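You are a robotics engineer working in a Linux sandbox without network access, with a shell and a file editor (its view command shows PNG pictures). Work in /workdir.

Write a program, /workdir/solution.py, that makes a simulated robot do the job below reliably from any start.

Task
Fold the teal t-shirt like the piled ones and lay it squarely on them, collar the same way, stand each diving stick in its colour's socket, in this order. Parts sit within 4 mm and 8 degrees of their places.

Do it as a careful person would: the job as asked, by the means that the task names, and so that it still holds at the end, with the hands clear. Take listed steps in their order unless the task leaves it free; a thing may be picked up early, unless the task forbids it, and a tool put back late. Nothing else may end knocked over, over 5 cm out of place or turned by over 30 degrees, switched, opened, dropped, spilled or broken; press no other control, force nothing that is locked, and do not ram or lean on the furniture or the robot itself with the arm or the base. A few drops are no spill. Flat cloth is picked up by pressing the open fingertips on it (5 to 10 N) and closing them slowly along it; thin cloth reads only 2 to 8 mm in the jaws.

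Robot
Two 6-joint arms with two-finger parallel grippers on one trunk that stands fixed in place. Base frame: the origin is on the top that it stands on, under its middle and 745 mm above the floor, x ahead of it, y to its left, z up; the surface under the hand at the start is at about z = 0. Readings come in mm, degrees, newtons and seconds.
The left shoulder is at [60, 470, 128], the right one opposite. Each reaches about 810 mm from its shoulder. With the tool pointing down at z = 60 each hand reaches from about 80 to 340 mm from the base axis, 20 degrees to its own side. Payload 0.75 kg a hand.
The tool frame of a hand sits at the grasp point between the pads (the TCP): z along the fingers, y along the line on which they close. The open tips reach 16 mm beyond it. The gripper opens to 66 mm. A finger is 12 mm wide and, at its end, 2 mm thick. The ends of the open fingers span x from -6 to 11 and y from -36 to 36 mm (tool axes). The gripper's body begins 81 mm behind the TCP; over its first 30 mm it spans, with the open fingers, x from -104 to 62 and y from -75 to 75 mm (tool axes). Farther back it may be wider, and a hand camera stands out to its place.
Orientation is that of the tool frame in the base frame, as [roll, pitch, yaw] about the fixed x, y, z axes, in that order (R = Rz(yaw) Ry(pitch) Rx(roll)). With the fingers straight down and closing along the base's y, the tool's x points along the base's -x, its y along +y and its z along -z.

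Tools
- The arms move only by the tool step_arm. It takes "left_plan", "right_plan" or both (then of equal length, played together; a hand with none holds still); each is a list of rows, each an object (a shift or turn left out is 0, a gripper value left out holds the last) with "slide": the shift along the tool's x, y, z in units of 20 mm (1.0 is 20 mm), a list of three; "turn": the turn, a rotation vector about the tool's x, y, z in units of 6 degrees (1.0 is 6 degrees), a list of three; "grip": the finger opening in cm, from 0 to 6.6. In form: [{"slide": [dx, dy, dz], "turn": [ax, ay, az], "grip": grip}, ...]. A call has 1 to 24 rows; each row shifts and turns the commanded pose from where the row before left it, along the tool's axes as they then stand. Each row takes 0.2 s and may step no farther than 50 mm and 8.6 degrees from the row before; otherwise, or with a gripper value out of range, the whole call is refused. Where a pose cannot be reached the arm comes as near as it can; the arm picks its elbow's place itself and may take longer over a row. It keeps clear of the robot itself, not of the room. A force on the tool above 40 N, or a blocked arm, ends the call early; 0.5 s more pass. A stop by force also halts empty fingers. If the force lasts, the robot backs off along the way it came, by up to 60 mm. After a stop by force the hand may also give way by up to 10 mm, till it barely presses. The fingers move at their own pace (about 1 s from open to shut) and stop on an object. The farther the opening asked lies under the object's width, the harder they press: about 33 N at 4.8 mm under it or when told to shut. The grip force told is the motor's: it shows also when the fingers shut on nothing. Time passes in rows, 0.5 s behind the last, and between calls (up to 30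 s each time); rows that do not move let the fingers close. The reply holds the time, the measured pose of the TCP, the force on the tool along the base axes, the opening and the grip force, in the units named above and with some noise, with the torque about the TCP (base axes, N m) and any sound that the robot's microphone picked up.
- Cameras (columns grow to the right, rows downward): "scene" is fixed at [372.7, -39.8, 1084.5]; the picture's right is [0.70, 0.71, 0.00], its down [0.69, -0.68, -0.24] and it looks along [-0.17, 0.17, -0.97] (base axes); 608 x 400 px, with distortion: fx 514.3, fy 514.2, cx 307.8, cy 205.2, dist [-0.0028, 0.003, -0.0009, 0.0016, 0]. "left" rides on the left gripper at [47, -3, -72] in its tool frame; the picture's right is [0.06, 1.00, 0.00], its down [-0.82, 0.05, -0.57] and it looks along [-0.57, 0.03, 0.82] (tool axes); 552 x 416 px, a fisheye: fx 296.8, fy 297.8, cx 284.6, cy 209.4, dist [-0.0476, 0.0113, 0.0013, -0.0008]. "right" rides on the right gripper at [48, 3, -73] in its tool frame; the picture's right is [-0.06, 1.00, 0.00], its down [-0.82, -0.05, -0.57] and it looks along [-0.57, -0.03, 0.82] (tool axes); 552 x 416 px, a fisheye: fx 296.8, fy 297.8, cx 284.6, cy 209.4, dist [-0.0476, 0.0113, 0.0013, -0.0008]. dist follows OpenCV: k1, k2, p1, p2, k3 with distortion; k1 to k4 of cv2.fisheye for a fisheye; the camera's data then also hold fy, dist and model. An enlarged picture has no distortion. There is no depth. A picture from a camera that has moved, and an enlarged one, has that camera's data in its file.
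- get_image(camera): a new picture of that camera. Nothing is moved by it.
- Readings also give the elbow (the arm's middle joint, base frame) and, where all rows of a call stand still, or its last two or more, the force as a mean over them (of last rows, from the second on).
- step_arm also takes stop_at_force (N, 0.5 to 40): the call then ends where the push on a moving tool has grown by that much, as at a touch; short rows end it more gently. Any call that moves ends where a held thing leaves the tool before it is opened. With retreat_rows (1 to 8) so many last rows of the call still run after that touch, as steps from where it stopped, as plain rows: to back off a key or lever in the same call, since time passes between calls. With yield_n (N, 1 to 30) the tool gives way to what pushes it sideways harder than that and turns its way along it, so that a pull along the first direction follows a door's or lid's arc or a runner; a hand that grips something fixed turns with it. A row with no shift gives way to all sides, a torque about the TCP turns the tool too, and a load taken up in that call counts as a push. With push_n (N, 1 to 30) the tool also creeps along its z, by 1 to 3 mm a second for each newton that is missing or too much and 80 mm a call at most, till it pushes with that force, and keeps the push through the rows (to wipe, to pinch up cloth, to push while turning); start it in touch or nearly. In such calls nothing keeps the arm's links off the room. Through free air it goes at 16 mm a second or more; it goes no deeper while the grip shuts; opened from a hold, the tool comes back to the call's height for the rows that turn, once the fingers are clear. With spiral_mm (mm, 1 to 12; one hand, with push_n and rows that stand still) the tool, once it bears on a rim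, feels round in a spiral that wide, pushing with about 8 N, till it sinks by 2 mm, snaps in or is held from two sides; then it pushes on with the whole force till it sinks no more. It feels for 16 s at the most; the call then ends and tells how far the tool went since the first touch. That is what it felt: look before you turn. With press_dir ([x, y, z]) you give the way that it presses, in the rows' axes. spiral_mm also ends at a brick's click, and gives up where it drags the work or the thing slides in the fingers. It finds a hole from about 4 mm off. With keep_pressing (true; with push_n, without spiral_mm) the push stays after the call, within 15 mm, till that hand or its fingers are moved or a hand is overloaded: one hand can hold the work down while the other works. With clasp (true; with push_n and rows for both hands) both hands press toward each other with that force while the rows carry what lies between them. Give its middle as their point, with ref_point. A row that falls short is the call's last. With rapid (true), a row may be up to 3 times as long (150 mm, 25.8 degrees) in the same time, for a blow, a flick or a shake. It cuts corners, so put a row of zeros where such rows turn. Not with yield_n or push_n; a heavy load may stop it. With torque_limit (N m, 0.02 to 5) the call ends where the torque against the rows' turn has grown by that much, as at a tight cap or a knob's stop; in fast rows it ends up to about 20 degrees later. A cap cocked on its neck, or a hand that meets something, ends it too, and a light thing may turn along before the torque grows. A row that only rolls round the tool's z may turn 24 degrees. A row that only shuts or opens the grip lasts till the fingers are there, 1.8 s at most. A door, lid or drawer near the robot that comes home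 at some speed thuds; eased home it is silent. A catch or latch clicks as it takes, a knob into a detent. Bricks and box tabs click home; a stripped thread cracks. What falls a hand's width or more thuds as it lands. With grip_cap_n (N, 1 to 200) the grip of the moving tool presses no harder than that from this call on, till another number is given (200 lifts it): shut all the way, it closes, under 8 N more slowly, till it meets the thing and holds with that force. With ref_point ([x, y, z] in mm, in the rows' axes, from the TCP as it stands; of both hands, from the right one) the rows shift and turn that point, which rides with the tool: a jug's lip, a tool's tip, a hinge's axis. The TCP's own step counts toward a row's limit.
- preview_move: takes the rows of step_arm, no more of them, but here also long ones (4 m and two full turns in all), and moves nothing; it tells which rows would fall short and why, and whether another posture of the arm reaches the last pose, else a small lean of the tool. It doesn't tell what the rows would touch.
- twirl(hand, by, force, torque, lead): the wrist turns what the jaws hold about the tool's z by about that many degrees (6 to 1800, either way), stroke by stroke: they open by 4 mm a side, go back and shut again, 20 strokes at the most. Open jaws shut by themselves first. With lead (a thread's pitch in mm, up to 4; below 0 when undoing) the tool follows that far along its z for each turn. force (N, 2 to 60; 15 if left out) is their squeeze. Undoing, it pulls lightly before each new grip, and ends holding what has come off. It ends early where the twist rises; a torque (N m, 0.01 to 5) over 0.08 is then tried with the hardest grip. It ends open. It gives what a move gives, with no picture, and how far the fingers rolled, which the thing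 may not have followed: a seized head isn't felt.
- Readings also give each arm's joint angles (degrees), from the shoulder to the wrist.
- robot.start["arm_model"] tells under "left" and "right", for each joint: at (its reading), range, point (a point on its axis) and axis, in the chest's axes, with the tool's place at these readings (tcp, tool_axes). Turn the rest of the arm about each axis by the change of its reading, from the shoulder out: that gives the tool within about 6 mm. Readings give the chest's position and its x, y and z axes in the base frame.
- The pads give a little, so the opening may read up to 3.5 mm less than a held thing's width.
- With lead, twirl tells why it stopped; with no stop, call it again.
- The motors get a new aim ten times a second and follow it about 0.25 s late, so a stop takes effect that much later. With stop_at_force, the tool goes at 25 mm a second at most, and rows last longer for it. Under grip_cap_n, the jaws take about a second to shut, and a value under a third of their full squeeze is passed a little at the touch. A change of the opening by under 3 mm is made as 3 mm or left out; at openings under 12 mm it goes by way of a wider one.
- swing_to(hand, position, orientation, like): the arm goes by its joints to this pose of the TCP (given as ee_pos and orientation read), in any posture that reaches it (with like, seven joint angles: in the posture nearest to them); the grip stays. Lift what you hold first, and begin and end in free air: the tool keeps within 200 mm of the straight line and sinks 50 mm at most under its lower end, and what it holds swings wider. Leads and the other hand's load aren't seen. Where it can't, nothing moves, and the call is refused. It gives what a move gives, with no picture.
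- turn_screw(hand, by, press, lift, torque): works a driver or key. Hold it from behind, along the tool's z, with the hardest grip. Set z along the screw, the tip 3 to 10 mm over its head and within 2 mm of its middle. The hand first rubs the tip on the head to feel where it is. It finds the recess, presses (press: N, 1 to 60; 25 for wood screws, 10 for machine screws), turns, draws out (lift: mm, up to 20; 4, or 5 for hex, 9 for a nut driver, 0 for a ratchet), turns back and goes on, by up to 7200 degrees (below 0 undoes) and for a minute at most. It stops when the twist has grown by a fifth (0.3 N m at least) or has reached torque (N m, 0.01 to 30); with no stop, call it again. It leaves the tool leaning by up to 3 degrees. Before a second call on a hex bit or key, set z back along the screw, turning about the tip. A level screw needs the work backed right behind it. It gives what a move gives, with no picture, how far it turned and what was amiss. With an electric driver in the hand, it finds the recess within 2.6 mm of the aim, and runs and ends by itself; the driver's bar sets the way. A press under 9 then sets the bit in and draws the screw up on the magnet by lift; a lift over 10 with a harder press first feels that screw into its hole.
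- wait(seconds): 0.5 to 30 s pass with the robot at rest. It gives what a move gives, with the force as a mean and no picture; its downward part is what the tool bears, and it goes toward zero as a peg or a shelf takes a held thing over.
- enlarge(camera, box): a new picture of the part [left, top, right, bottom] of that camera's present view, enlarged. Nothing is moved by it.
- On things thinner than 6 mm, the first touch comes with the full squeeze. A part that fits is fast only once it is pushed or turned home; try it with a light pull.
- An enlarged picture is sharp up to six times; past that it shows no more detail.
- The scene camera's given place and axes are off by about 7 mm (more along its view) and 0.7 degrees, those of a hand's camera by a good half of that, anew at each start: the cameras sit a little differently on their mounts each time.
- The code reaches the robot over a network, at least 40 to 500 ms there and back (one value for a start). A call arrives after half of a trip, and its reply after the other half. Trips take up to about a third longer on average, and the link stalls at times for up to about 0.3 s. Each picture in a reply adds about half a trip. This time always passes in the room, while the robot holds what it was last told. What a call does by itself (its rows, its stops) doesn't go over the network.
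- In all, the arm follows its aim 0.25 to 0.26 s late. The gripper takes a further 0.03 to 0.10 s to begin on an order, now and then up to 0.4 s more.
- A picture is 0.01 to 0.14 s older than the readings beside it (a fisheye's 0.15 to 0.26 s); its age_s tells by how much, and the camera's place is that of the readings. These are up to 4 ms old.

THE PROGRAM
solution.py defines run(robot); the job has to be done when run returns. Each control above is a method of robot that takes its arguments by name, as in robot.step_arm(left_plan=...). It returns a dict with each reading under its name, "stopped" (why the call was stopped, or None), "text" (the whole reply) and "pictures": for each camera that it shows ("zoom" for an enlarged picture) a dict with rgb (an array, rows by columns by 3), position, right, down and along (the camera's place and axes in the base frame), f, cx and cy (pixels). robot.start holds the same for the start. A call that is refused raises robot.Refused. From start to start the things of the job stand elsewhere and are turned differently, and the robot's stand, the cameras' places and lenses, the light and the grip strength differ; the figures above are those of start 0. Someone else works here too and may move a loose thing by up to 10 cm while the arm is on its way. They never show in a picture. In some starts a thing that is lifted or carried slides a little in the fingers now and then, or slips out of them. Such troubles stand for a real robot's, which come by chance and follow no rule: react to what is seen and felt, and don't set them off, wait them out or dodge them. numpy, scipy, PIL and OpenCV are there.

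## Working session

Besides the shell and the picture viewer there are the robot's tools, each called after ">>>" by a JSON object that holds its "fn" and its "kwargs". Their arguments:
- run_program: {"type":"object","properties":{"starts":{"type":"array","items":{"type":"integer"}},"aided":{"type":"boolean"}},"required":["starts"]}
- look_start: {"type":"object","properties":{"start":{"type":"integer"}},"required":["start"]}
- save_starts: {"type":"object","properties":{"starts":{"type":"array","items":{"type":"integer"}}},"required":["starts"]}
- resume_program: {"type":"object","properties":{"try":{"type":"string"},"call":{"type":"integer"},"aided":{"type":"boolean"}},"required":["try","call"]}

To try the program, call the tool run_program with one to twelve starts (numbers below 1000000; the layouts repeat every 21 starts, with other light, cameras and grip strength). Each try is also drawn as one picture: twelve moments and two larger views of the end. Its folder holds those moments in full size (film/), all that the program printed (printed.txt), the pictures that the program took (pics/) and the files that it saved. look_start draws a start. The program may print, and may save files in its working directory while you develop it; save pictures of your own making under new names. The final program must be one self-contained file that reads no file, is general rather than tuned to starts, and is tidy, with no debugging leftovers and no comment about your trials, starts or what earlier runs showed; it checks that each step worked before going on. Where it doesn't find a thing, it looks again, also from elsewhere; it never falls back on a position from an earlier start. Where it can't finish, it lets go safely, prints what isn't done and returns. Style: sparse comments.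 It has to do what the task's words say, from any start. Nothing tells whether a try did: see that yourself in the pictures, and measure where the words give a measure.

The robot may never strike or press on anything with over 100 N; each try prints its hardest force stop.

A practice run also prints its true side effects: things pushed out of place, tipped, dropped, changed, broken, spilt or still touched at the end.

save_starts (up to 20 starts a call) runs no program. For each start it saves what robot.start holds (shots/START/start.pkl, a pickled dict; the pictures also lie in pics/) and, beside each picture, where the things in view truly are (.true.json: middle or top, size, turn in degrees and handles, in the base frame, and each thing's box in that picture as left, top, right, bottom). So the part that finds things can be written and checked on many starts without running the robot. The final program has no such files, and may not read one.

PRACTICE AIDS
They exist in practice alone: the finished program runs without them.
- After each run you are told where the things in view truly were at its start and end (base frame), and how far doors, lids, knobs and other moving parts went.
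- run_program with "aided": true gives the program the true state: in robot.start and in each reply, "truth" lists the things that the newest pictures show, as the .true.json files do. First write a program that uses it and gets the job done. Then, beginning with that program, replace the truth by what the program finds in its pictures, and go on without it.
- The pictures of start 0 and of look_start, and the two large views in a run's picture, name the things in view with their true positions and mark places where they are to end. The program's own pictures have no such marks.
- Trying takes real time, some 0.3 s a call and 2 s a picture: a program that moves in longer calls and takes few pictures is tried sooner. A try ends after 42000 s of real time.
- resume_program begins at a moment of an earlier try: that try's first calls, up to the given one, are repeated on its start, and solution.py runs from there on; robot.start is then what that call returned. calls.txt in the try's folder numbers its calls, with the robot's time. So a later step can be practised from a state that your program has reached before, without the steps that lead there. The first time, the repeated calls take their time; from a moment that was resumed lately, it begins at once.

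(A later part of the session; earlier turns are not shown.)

View /tmp/a.png

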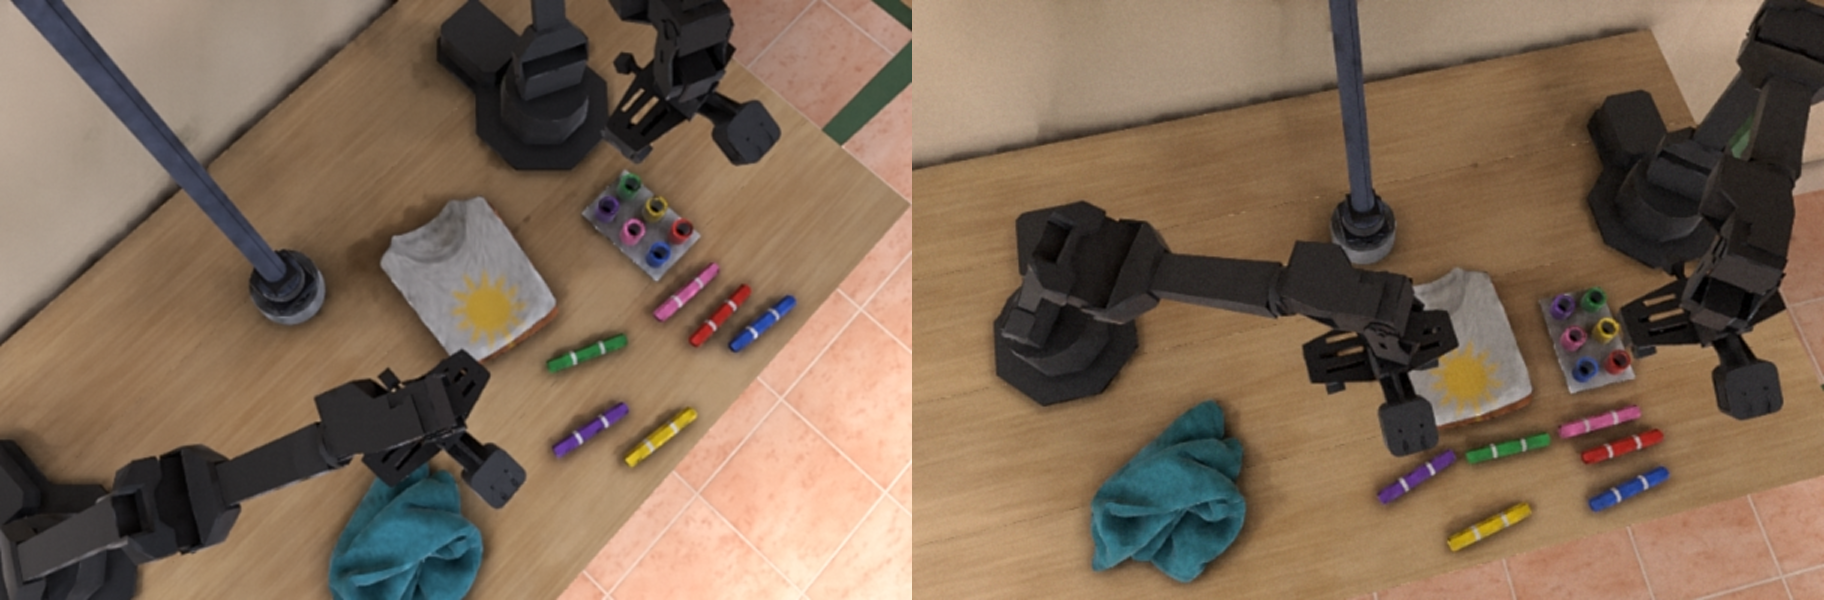

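```bash
cd /workdir; ls; ls dev dev/src; wc -l dev/src/*; ls runs | tail -30
```

```text
dev
pics
runs
shots
solution.py
start0
dev:
__pycache__
build.py
calan.py
calan2.py
calan3.py
colan.py
colan2.py
d1.py
e23.py
ed.py
exp009.py
fake.py
fake2.py
fake3.py
heap.py
lib.py
m0.png
m1.png
m2.png
m3.png
mont.py
obl.py
p1.py
pinches.py
res.py
seq.py
sol.py
solution_012.py
src
src_012
src_013
src_015
src_016
src_018
src_021
src_022
src_023
src_024
src_026
stage.py
stage2.py
stk.py
strip.py
sv.py
t.png
t1.png
t2.png
t_att.py
t_cal.py
t_chk.py
t_chk2.py
t_col.py
t_col2.py
t_fetch.py
t_flat.py
t_foot.py
t_hand.py
t_hem.py
t_judge.py
t_lane.py
t_per.py
t_pile.py
t_pile2.py
t_plan.py
t_rd.py
t_scoop.py
t_seat.py
t_sk.py
t_sp.py
t_stick.py
t_sun.py
t_sw.py
t_tail.py
t_tail2.py
t_tpl.py
t_tpl2.py
t_tpl3.py
t_tr.py
t_x.py
tile.py
top.py
tv.py
vt.py
x_cloth.py
x_fake.py
x_grip.py
x_par.py
x_probe.py
x_sticks.py

dev/src:
a_core.py
b_marks.py
c_sight.py
d_cloth.py
e_shirt.py
f_sticks.py
z_main.py
   486 dev/src/a_core.py
   131 dev/src/b_marks.py
   238 dev/src/c_sight.py
   209 dev/src/d_cloth.py
   470 dev/src/e_shirt.py
   346 dev/src/f_sticks.py
    31 dev/src/z_main.py
  1911 total
024_start220
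024_start221
024_start222
024_start224
024_start227
024_start230
025_start231
025_start233
025_start236
025_start237
025_start239
025_start241
025_start243
025_start244
025_start246
025_start248
025_start250
025_start251
026_start252
026_start253
026_start254
026_start255
026_start257
026_start259
026_start261
026_start263
026_start264
026_start266
026_start269
026_start270
```

```bash
cd /workdir/dev; cat src/a_core.py
```

```text
"""Fold the teal t-shirt onto the pile, then stand the diving sticks in their sockets.

Lengths are in mm, angles in degrees, places in the robot's base frame.
"""
import itertools
import time

import cv2
import numpy as np
from scipy.ndimage import map_coordinates
from scipy.optimize import least_squares
from scipy.spatial.distance import cdist
from scipy.spatial.transform import Rotation
import os, pickle  #D


class Trouble(Exception):
    """A step that could not be carried out."""


# ---------------------------------------------------------------- geometry

def vec(*v):
    return np.array(v[0] if len(v) == 1 else v, float)


UP = vec(0, 0, 1)
TOOL = vec([[0, 0, 1], [0, 1, 0], [-1, 0, 0]])
TIP, CAMERA = 16.0, vec(47, 0, -72)
norm = np.linalg.norm


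def unit(v):
    return vec(v) / (norm(v) + 1e-12)


def at(p, z):
    return vec(p[0], p[1], z)


def heading(v):
    return np.degrees(np.arctan2(v[1], v[0]))


def bearing(angle):
    return vec(np.cos(np.radians(angle)), np.sin(np.radians(angle)))


def left_of(v):
    return vec(-v[1], v[0])


def wrap(angle, period=360):
    return (angle + period / 2) % period - period / 2


def spin(axis, angle):
    c, s = np.cos(np.radians(angle)), np.sin(np.radians(angle))
    if axis == "x":
        return np.array([[1, 0, 0], [0, c, -s], [0, s, c]])
    if axis == "y":
        return np.array([[c, 0, s], [0, 1, 0], [-s, 0, c]])
    return np.array([[c, -s, 0], [s, c, 0], [0, 0, 1]])


def turned(rotvec):
    return cv2.Rodrigues(np.radians(rotvec))[0]


def turn_between(a, b):
    """Rotation vector from frame a to frame b, in the axes of a."""
    return np.degrees(cv2.Rodrigues(a.T @ b)[0].ravel())


def aim(azimuth, dip, roll=0.0):
    """Tool frame pointing to an azimuth and below level; at roll 0 the camera is underneath."""
    return spin("z", azimuth) @ spin("y", dip) @ spin("x", roll) @ TOOL


def blend(a, b, t):
    return a[0] + (b[0] - a[0]) * t, a[1] @ turned(turn_between(a[1], b[1]) * t)


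def along_path(poses, t):
    i = min(int(t * (len(poses) - 1)), len(poses) - 2)
    return blend(poses[i], poses[i + 1], t * (len(poses) - 1) - i)


def by_tips(tips, frame):
    return vec(tips) - frame[:, 2] * TIP, frame


def tips_of(pose):
    return pose[0] + pose[1][:, 2] * TIP


class Frame:
    """A place and a direction on the table; s runs along the direction and w to its left."""

    def __init__(self, origin, angle):
        self.origin, self.angle = vec(origin[:2]), float(angle)
        self.axes = vec(bearing(angle), bearing(angle + 90))

    def place(self, s, w):
        return self.origin + vec(s, w) @ self.axes

    def places(self, points):
        return self.origin + vec(points) @ self.axes

    def local(self, points):
        return (vec(points)[..., :2] - self.origin) @ self.axes.T


# ---------------------------------------------------------------- arms

def clearance(pose, points, opening):
    """Least distance of the points from the gripper's body and fingers."""
    x, y, z = ((points - pose[0]) @ pose[1]).T
    y, back = np.abs(y), np.clip(-z + TIP, 0, 97) / 97
    body = np.maximum.reduce([-104 - x, x - 62, y - 75, z + 81, -260 - z])
    camera = np.maximum.reduce([np.abs(x - 47) - 18, y - 20, np.abs(z + 76) - 16])
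    fingers = np.maximum.reduce([np.abs(x - 2) - 9 - 16 * back, y - opening / 2 - 3 - 40 * back,
                                 opening / 2 - 8 - y, z - TIP, -81 - z])
    return min(body.min(), camera.min(), fingers.min() + 8)


HULL = vec([(x, y, z) for z in (-81, -125) for x in (-104, -50, 5, 62) for y in (-75, -38, 0, 38, 75)
            if x in (-104, 62) or abs(y) == 75]
           + [(x * i + 2, y * j, z) for x, y, z in ((10, 32, -20), (15, 50, -55), (50, 50, -200))
              for i in (1, -1) for j in (1, -1)] + [(65, 20, -64), (65, -20, -64)])


def hull_of(places, frames):
    return places[..., None, :] + HULL @ np.swapaxes(frames, -1, -2)


class Arm:
    """Kinematics of one arm. `error` holds its joint offsets and its camera's mounting error."""

    UPPER, FORE, HAND, BEND = 305.9, 300.0, 199.7, 11.3
    LOW = vec(-172, -101, 6, -172, -101, -172)
    HIGH = vec(172, 67, 174, 172, 122, 172)
    LEEWAY = sorted(itertools.product(range(-60, 61, 4), range(-80, 81, 10)), key=lambda o: abs(o[0]) + abs(o[1]))

    def __init__(self, name, start):
        self.name = name
        self.shoulder = vec(start["chest position"]) + start["arm_model"][name]["point"][1]
        self.mirror = np.diag([1.0, -1.0 if name == "left" else 1.0, 1.0])
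        self.error = np.zeros(12)

    def forward(self, q):
        base, lean = spin("z", q[0]), np.radians(q[1] + self.BEND)
        fore = base @ spin("y", q[1] + q[2] - 90)
        frame = fore @ spin("x", q[3]) @ spin("y", q[4]) @ spin("x", q[5]) @ TOOL
        p = base @ vec(np.sin(lean), 0, np.cos(lean)) * self.UPPER
        p += fore[:, 0] * self.FORE + frame[:, 2] * self.HAND
        return self.shoulder + self.mirror @ p, self.mirror @ frame @ self.mirror

    def solve(self, places, frames):
        """Joint angles of stacked poses with the wrist bent either way, and which of these are in range."""
        frames = self.mirror @ frames @ self.mirror
        x, y, z = ((places - self.shoulder) @ self.mirror - frames[..., 2] * self.HAND).T
        r, waist = np.hypot(x, y), np.arctan2(y, x)
        d = np.hypot(r, z)
        lean = np.arctan2(r, z) - np.arccos(np.clip(
            (self.UPPER ** 2 + d * d - self.FORE ** 2) / (2 * self.UPPER * d), -1, 1))
        rise = np.arctan2(z - self.UPPER * np.cos(lean), r - self.UPPER * np.sin(lean))
        cw, sw, cr, sr = np.cos(waist), np.sin(waist), np.cos(rise), np.sin(rise)
        fore = vec([[cw * cr, sw * cr, sr], [-sw, cw, 0 * r], [-cw * sr, -sw * sr, cr]]).transpose(2, 0, 1)
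        m = (fore @ frames @ TOOL.T).transpose(1, 2, 0)
        lean -= np.radians(self.BEND)
        q = np.degrees([[waist, lean, np.pi / 2 - lean - rise, np.arctan2(s * m[1, 0], -s * m[2, 0]),
                         s * np.arccos(np.clip(m[0, 0], -1, 1)), np.arctan2(s * m[0, 1], s * m[0, 2])]
                        for s in (1, -1)]).transpose(0, 2, 1)
        return q, ((q >= self.LOW) & (q <= self.HIGH)).all(2) & (110 < d) & (d < self.UPPER + self.FORE - 9) & (r > 60)

    def inverse(self, pose, near=np.zeros(6)):
        q, ok = self.solve(pose[0][None], pose[1][None])
        return min(q[ok], key=lambda q: np.abs(q - near)[3:] @ [2, 1, 1], default=None)

    def shifted(self, pose, q, offsets):
        """A pose that rides on the tool at joint angles q, once these are changed by offsets."""
        (p0, f0), (p1, f1) = self.forward(q), self.forward(q + offsets)
        return p1 + f1 @ f0.T @ (pose[0] - p0), f1 @ f0.T @ pose[1]

    def toward(self, p):
        return heading(vec(p[:2]) - self.shoulder[:2])

    def distance(self, p):
        return norm(vec(p[:2]) - self.shoulder[:2])

    def comfortable(self, places, frames):
        """Joint angles of stacked poses, and which of them leave some room at every joint."""
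        q, ok = self.solve(places, frames)
        plain = np.abs(q[..., 3]).argmin(0), np.arange(len(places))
        q, ok = q[plain], ok[plain]
        _, _, elbow, roll, bend, twist = np.abs(q).T
        return q, ok & (elbow < 166) & (bend < 118) & (twist < 160) & ((bend > 18) | (roll < 8))

    def room(self, places, frames):
        """How far the hand and the forearm keep from the mast, and the hand from the arm's own foot."""
        hull = hull_of(places, frames)
        mast = norm(hull[..., :2], axis=-1) - np.where(hull[..., 2] < 130, 48, 22)
        foot = norm(hull[..., :2] - self.shoulder[:2], axis=-1) - np.where(hull[..., 2] < 200, 62, 0)
        tips, body = ((places + frames[..., 2] * z - at(self.shoulder, 0))[..., None, :] for z in (TIP, -100))
        spare = np.minimum(norm(body[..., :2], axis=-1) - 170 - np.minimum(norm((tips - body)[..., :2], axis=-1) / 2, 27),
                           norm(tips[..., :2], axis=-1) - 145)
        low = 8 + 2 * spare + 3 * np.maximum(body[..., 2] - 155, 0)
        wrist = (places - frames[..., 2] * self.HAND - self.shoulder)[..., None, :2]
        forearm = norm(self.shoulder[:2] + wrist * np.linspace(0.6, 1, 11)[:, None], axis=-1) - 60
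        return np.concatenate([mast, foot, low, forearm], -1).min(-1)

    def easy(self, pose, room=40):
        q, ok = self.comfortable(pose[0][None], pose[1][None])
        return ok[0] and q[0, 0] < 88 and self.room(*pose) > room

    def reaches(self, pose):
        out = at(bearing(self.toward(pose[0])), 0)
        return self.inverse((pose[0] - out * 10, pose[1])) is not None and self.room(pose[0] + out * 10, pose[1]) > 0

    def nearest(self, pose, near):
        """The pose itself or, out of reach, one that leans and shifts as little as it must; and its joints."""
        out = at(bearing(self.toward(pose[0])), 0)
        for lean, shift in self.LEEWAY:
            option = pose[0] + out * shift, turned(np.cross(UP, out) * lean) @ pose[1]
            q = self.inverse(option, near)
            if q is not None:
                return option, q
        raise Trouble(f"the {self.name} hand cannot reach {pose[0].round()}")

    def route(self, q, start, end):
        """Poses from start to end: straight where the joints and the mast allow it, else in a bow or by the joints."""
        steps = np.linspace(0, 1, int(4 + norm(end[0] - start[0]) / 20 + norm(turn_between(start[1], end[1])) / 5))[1:]
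        places, frames = (vec(part) for part in zip(*(blend(start, end, t) for t in steps)))
        needed = min(30, self.room(*start) - 4, self.room(*end) - 4)
        for bow in (0, 50, 100, 150):
            bowed = places + np.outer(np.sin(steps * np.pi), (bow, 0, 0))
            if self.room(bowed, frames).min() < needed:
                continue
            now = q
            for i, (options, ok) in enumerate(zip(*(np.swapaxes(a, 0, 1) for a in self.solve(bowed, frames)))):
                step = min(options[ok], key=lambda o: np.abs(o - now).max(), default=None)
                if step is not None and (np.abs(step - now).max() < 30 or max(abs(now[4]), abs(step[4])) < 12):
                    now = step
                elif i > 1:
                    break
            else:
                return list(zip(bowed, frames)), now
        goal = self.nearest(end, q)[1]
        return [self.forward(q + (goal - q) * t) for t in np.linspace(0, 1, 31)[1:]], goal


# ---------------------------------------------------------------- pictures

WOOD = vec(155, 125, 90)
COLOURS = {  # hue range, least saturation
    "pink": (315, 352, 0.33), "red": (354, 373, 0.55), "yellow": (38, 62, 0.60),
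    "green": (85, 145, 0.33), "blue": (215, 245, 0.35), "purple": (255, 300, 0.35),
    "teal": (160, 208, 0.27),
}
FINGER = vec([3, 30, 19], [12, 30, 19], [12, 38, 19], [18, 80, -45], [-20, 85, -81], [-20, 33, -65], [-8, 30, 0])


class Grid:
    """A top view's raster: rows run along x, columns along y."""

    def __init__(self, low, high, step):
        self.low, self.step = vec(low[:2]), step
        self.xy = np.stack(np.meshgrid(np.arange(low[0], high[0], step), np.arange(low[1], high[1], step),
                                       indexing="ij"), -1)
        self.shape = self.xy.shape[:2]

    def places(self, pixels):
        return self.low + vec(pixels).reshape(-1, 2)[:, ::-1] * self.step

    def pixels(self, places):
        return (((vec(places)[..., :2] - self.low) / self.step)[..., ::-1]).round().astype(np.int32)

    def fill(self, polygon):
        return cv2.fillPoly(np.zeros(self.shape, np.uint8), [self.pixels(polygon)], 1) > 0

    def disc(self, diameter):
        return cv2.getStructuringElement(cv2.MORPH_ELLIPSE, (int(diameter / self.step) | 1,) * 2)

    def outlines(self, mask):
        found = cv2.findContours(mask.astype(np.uint8), cv2.RETR_EXTERNAL, cv2.CHAIN_APPROX_NONE)[0]
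        return [self.places(c) for c in sorted(found, key=cv2.contourArea, reverse=True)]


class View:
    """A hand camera's picture, with the fingers masked out."""

    def __init__(self, picture, arm, q, tool, opening=66):
        self.picture, self.arm, self.q = picture, arm, q
        self.given = vec(picture["position"]), np.column_stack([picture[k] for k in ("right", "down", "along")])
        self.clear = np.zeros(picture["rgb"].shape[:2], np.uint8)
        cv2.circle(self.clear, (round(picture["cx"]), round(picture["cy"])), round(picture["f"]), 1, -1)
        self.clear[[0, -1]] = self.clear[:, [0, -1]] = 0
        edge = np.vstack([np.linspace(a, b, 8) for a, b in zip(FINGER, np.roll(FINGER, -1, 0))])
        edge[:, 1] -= (66 - opening) / 2
        for side in (1, -1):
            outline = self.pixels(tool[0] + (edge * [1, side, 1]) @ tool[1].T, self.given)
            cv2.fillPoly(self.clear, [outline.round().astype(np.int32)], 0)
        self.rgb = picture["rgb"].astype(np.float32)

    def pose(self, error=None):
        error = self.arm.error if error is None else error
        p, frame = self.arm.shifted(self.given, self.q, error[:6])
        return p + frame @ error[6:9], frame @ turned(error[9:])

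    def pixels(self, points, pose=None):
        p, frame = pose or self.pose()
        x, y, z = ((vec(points).reshape(-1, 3) - p) @ frame).T
        r = np.hypot(x, y) + 1e-9
        angle = np.minimum(np.arctan2(r, z), 1.7)
        scale = angle * np.polyval([*self.picture["dist"][3::-1], 1], angle ** 2) / r
        return np.column_stack([x * scale * self.picture["f"] + self.picture["cx"],
                                y * scale * self.picture["fy"] + self.picture["cy"]])

    def sample(self, points):
        """The colours seen at a raster of places, and which of them are in sight."""
        uv = self.pixels(points).astype(np.float32).reshape(*points.shape[:2], 2)
        return (cv2.remap(self.rgb, uv, None, cv2.INTER_LINEAR),
                cv2.remap(self.clear, uv, None, cv2.INTER_NEAREST) > 0)

    def top(self, grid, z):
        return self.sample(np.dstack([grid.xy, np.full(grid.shape, z)]))

    def balance(self, gain):
        """White-balance on the table's wood, or with the given gain where little of it shows."""
        rgb, seen = self.top(Grid((120, -700), (500, 600), 10), 0)
        hue, saturation, value = cv2.cvtColor(rgb, cv2.COLOR_RGB2HSV).transpose(2, 0, 1)
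        wood = seen & (np.abs(hue - 32) < 12) & (np.abs(saturation - 0.42) < 0.2) & (value > 20) & (value < 250)
        if wood.sum() > 300:
            gain = WOOD / np.median(rgb[wood], 0)
        self.rgb = (self.rgb * gain).astype(np.float32)
        return gain


def coloured(rgb, name, strictness=1.0):
    hue, saturation, value = cv2.cvtColor(rgb, cv2.COLOR_RGB2HSV).transpose(2, 0, 1)
    low, high, least = COLOURS[name]
    return ((hue - low) % 360 < high - low) & (saturation > least * strictness) & (value > 22)


def tidy(mask, grid, specks, gaps):
    mask = cv2.morphologyEx(mask.astype(np.uint8), cv2.MORPH_OPEN, grid.disc(specks))
    return cv2.morphologyEx(mask, cv2.MORPH_CLOSE, grid.disc(gaps)) > 0


def measure(outline):
    """Middle, long direction, length, width and area of an outline's convex hull."""
    hull = cv2.convexHull(outline.astype(np.float32))
    m = cv2.moments(hull)
    if m["m00"] < 1:
        return outline[0], vec(1, 0), 0.0, 0.0, 0.0
    along = bearing(heading((m["mu20"] - m["mu02"], 2 * m["mu11"])) / 2)
    return (vec(m["m10"], m["m01"]) / m["m00"], along, np.ptp(outline @ along),
            np.ptp(outline @ left_of(along)), m["m00"])


# ---------------------------------------------------------------- robot

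class Rig:
    """Moves the hands and takes pictures. Poses are true ones, corrected by the arms' calibration."""

    def __init__(self, robot):
        self.robot, self.last, self.started = robot, robot.start, time.time()
        self.arms = {name: Arm(name, robot.start) for name in ("left", "right")}
        self.gain = {name: np.ones(3) for name in self.arms}
        self.calls, self.t0, self.truth = 0, time.time(), {t['name']: t for t in robot.start.get('truth', [])}  #D

    def log(self, *a):  #D
        with open('log.txt', 'a') as f:  #D
            print(f'[{self.calls} t={self.last["t"]} r={time.time() - self.t0:.0f}]', *[np.round(x, 1).tolist() if isinstance(x, (np.ndarray, float)) else x for x in a], file=f)  #D

    def state(self, tag, hands=('left', 'right')):  #D
        self.log(tag, *[f"{h[0]}:{tips_of(self.pose(h)).round().astype(int).tolist()} F{self.force(h).round().astype(int).tolist()} w{self.width(h)} g{self.last[h + '_grasp_force']}" for h in hands], (self.last['stopped'] or '')[:200])  #D

    def joints(self, hand):
        return np.delete(vec(self.last[hand + "_joint angles"]), 2)

    def read_pose(self, hand):
        roll, pitch, yaw = self.last[hand + "_orientation"]
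        return vec(self.last[hand + "_ee_pos"]), spin("z", yaw) @ spin("y", pitch) @ spin("x", roll)

    def pose(self, hand):
        arm = self.arms[hand]
        return arm.shifted(self.read_pose(hand), self.joints(hand), arm.error[:6])

    def tips(self, hand):
        return tips_of(self.pose(hand))

    def width(self, hand):
        return self.last[hand + "_width"]

    def force(self, hand):
        return vec(self.last[hand + "_contact_force"])

    def step(self, plans, **options):
        """Play rows; tells whether they ran to their end."""
        self.last = self.robot.step_arm(**{hand + "_plan": rows for hand, rows in plans.items()}, **options)
        self.calls += 1  #D
        self.truth.update({t['name']: t for t in self.last.get('truth', [])})  #D
        if self.last["stopped"]: self.state('STOP', plans)  #D
        return not self.last["stopped"]

    def move(self, left=None, right=None, stride=47, rest=0):
        """Take the hands, in step, through their waypoints (place, frame[, opening]); tells whether they got there."""
        ways = {h: w if isinstance(w, list) else [w] for h, w in (("left", left), ("right", right)) if w is not None}
        if not ways:
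            return True
        for hand in ways:
            self.unlock(hand)
        start, tracks, openings, share = {h: self.read_pose(h) for h in ways}, {}, {}, np.linspace(0, 1, 25)[1:]
        for hand, points in ways.items():
            arm, q, track = self.arms[hand], self.joints(hand), [start[hand]]
            for point in points:
                end, goal = arm.nearest(point[:2], q)
                if norm(end[0] - point[0]) + norm(turn_between(end[1], point[1])) > 5: self.log('   nudged', hand, point[0], end[0], norm(turn_between(end[1], point[1])))  #D
                path, q = arm.route(q, track[-1], arm.shifted(end, goal, -arm.error[:6]))
                track += [along_path(track[-1:] + path, t) for t in share]
            tracks[hand], openings[hand] = track, [point[2:] for point in points]
        cost = np.max([[max(norm(a[0] - b[0]) / stride, norm(turn_between(a[1], b[1])) / 8.0, 1e-5)
                        for a, b in zip(track, track[1:])] for track in tracks.values()], 0)
        spent = np.r_[0, np.cumsum(cost)]
        times = np.interp(np.linspace(0, spent[-1], int(spent[-1]) + 2)[1:], spent, np.linspace(0, 1, len(spent)))
        plans = {}
        for hand, track in tracks.items():
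            poses = [start[hand]] + [along_path(track, t) for t in times]
            plans[hand] = [row(a[1].T @ (b[0] - a[0]), turn_between(a[1], b[1]),
                               *openings[hand][int(t * len(openings[hand]) - 1e-6)])
                           for a, b, t in zip(poses, poses[1:], times)] + [row()] * rest
        for i in range(0, len(times) + rest, 24):
            done, t = self.step({hand: rows[i:i + 24] for hand, rows in plans.items()}), times[min(i + 23, len(times) - 1)]
            if not done or any(norm(self.read_pose(h)[0] - along_path(track, t)[0]) > 55 for h, track in tracks.items()):
                self.log('SHORT', i, len(times), [(self.read_pose(h)[0] - along_path(track, t)[0]).round().tolist() for h, track in tracks.items()], self.last.get('text', '')[:900].replace('\n', ' '))  #D
                return False
        return True

    def unlock(self, hand):
        """An elbow that has snapped straight only comes free in a move by the joints."""
        arm, q = self.arms[hand], self.joints(hand)
        if q[2] < arm.BEND - 3:
            self.log('UNLOCK', hand, q)  #D
            q[1:3] = q[1] - 35, 55
            place, frame = arm.forward(q)
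            self.last = self.robot.swing_to(hand=hand, position=place.tolist(), like=np.insert(q, 2, 0).tolist(),
                                            orientation=Rotation.from_matrix(frame).as_euler("xyz", True).tolist())

    def settle(self, tolerance, tries, **goals):
        """Make up for the joints' sag and friction."""
        for _ in range(tries):
            off = {h: goal[:2] for h, goal in goals.items() if norm(self.pose(h)[0] - goal[0]) > tolerance}
            if not off or not self.move(**off):
                break

    def grip(self, hands, opening, rows=3):
        return self.step({h: [row(opening=opening)] * rows for h in hands})

    def look(self, hand):
        r = self.robot.get_image(camera=hand)  #D
        self.calls += 1  #D
        self.truth.update({t['name']: t for t in r.get('truth', [])})  #D
        picture = r["pictures"][hand]  #D
        picture = self.robot.get_image(camera=hand)["pictures"][hand]  #F
        view = View(picture, self.arms[hand], self.joints(hand), self.read_pose(hand), self.width(hand))
        self.gain[hand] = view.balance(self.gain[hand])
        pickle.dump((picture, hand, self.joints(hand), self.read_pose(hand), self.arms[hand].error, self.gain[hand], self.truth, self.width(hand)), open(f'v{self.calls:03d}.pkl', 'wb'))  #D
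        return view


def row(slide=(0, 0, 0.02), turn=(0, 0, 0), opening=None):
    step = {"slide": [float(x) / 20 for x in slide], "turn": [float(x) / 6 for x in turn]}
    return step if opening is None else {**step, "grip": float(opening) / 10}


def viewing_pose(arm, target, distance, swing=0.0, slant=0.0, roll=0.0):
    """Tool pose that has the target in the part of the picture that the fingers leave free.

    The line of sight leans by slant from the vertical, away from the shoulder turned by swing.
    """
    azimuth = arm.toward(target) + swing
    sight = aim(azimuth, 90 - slant, roll)
    frame = sight @ spin("y", 15)
    return vec(target) - sight[:, 2] * distance - frame @ CAMERA, frame
```

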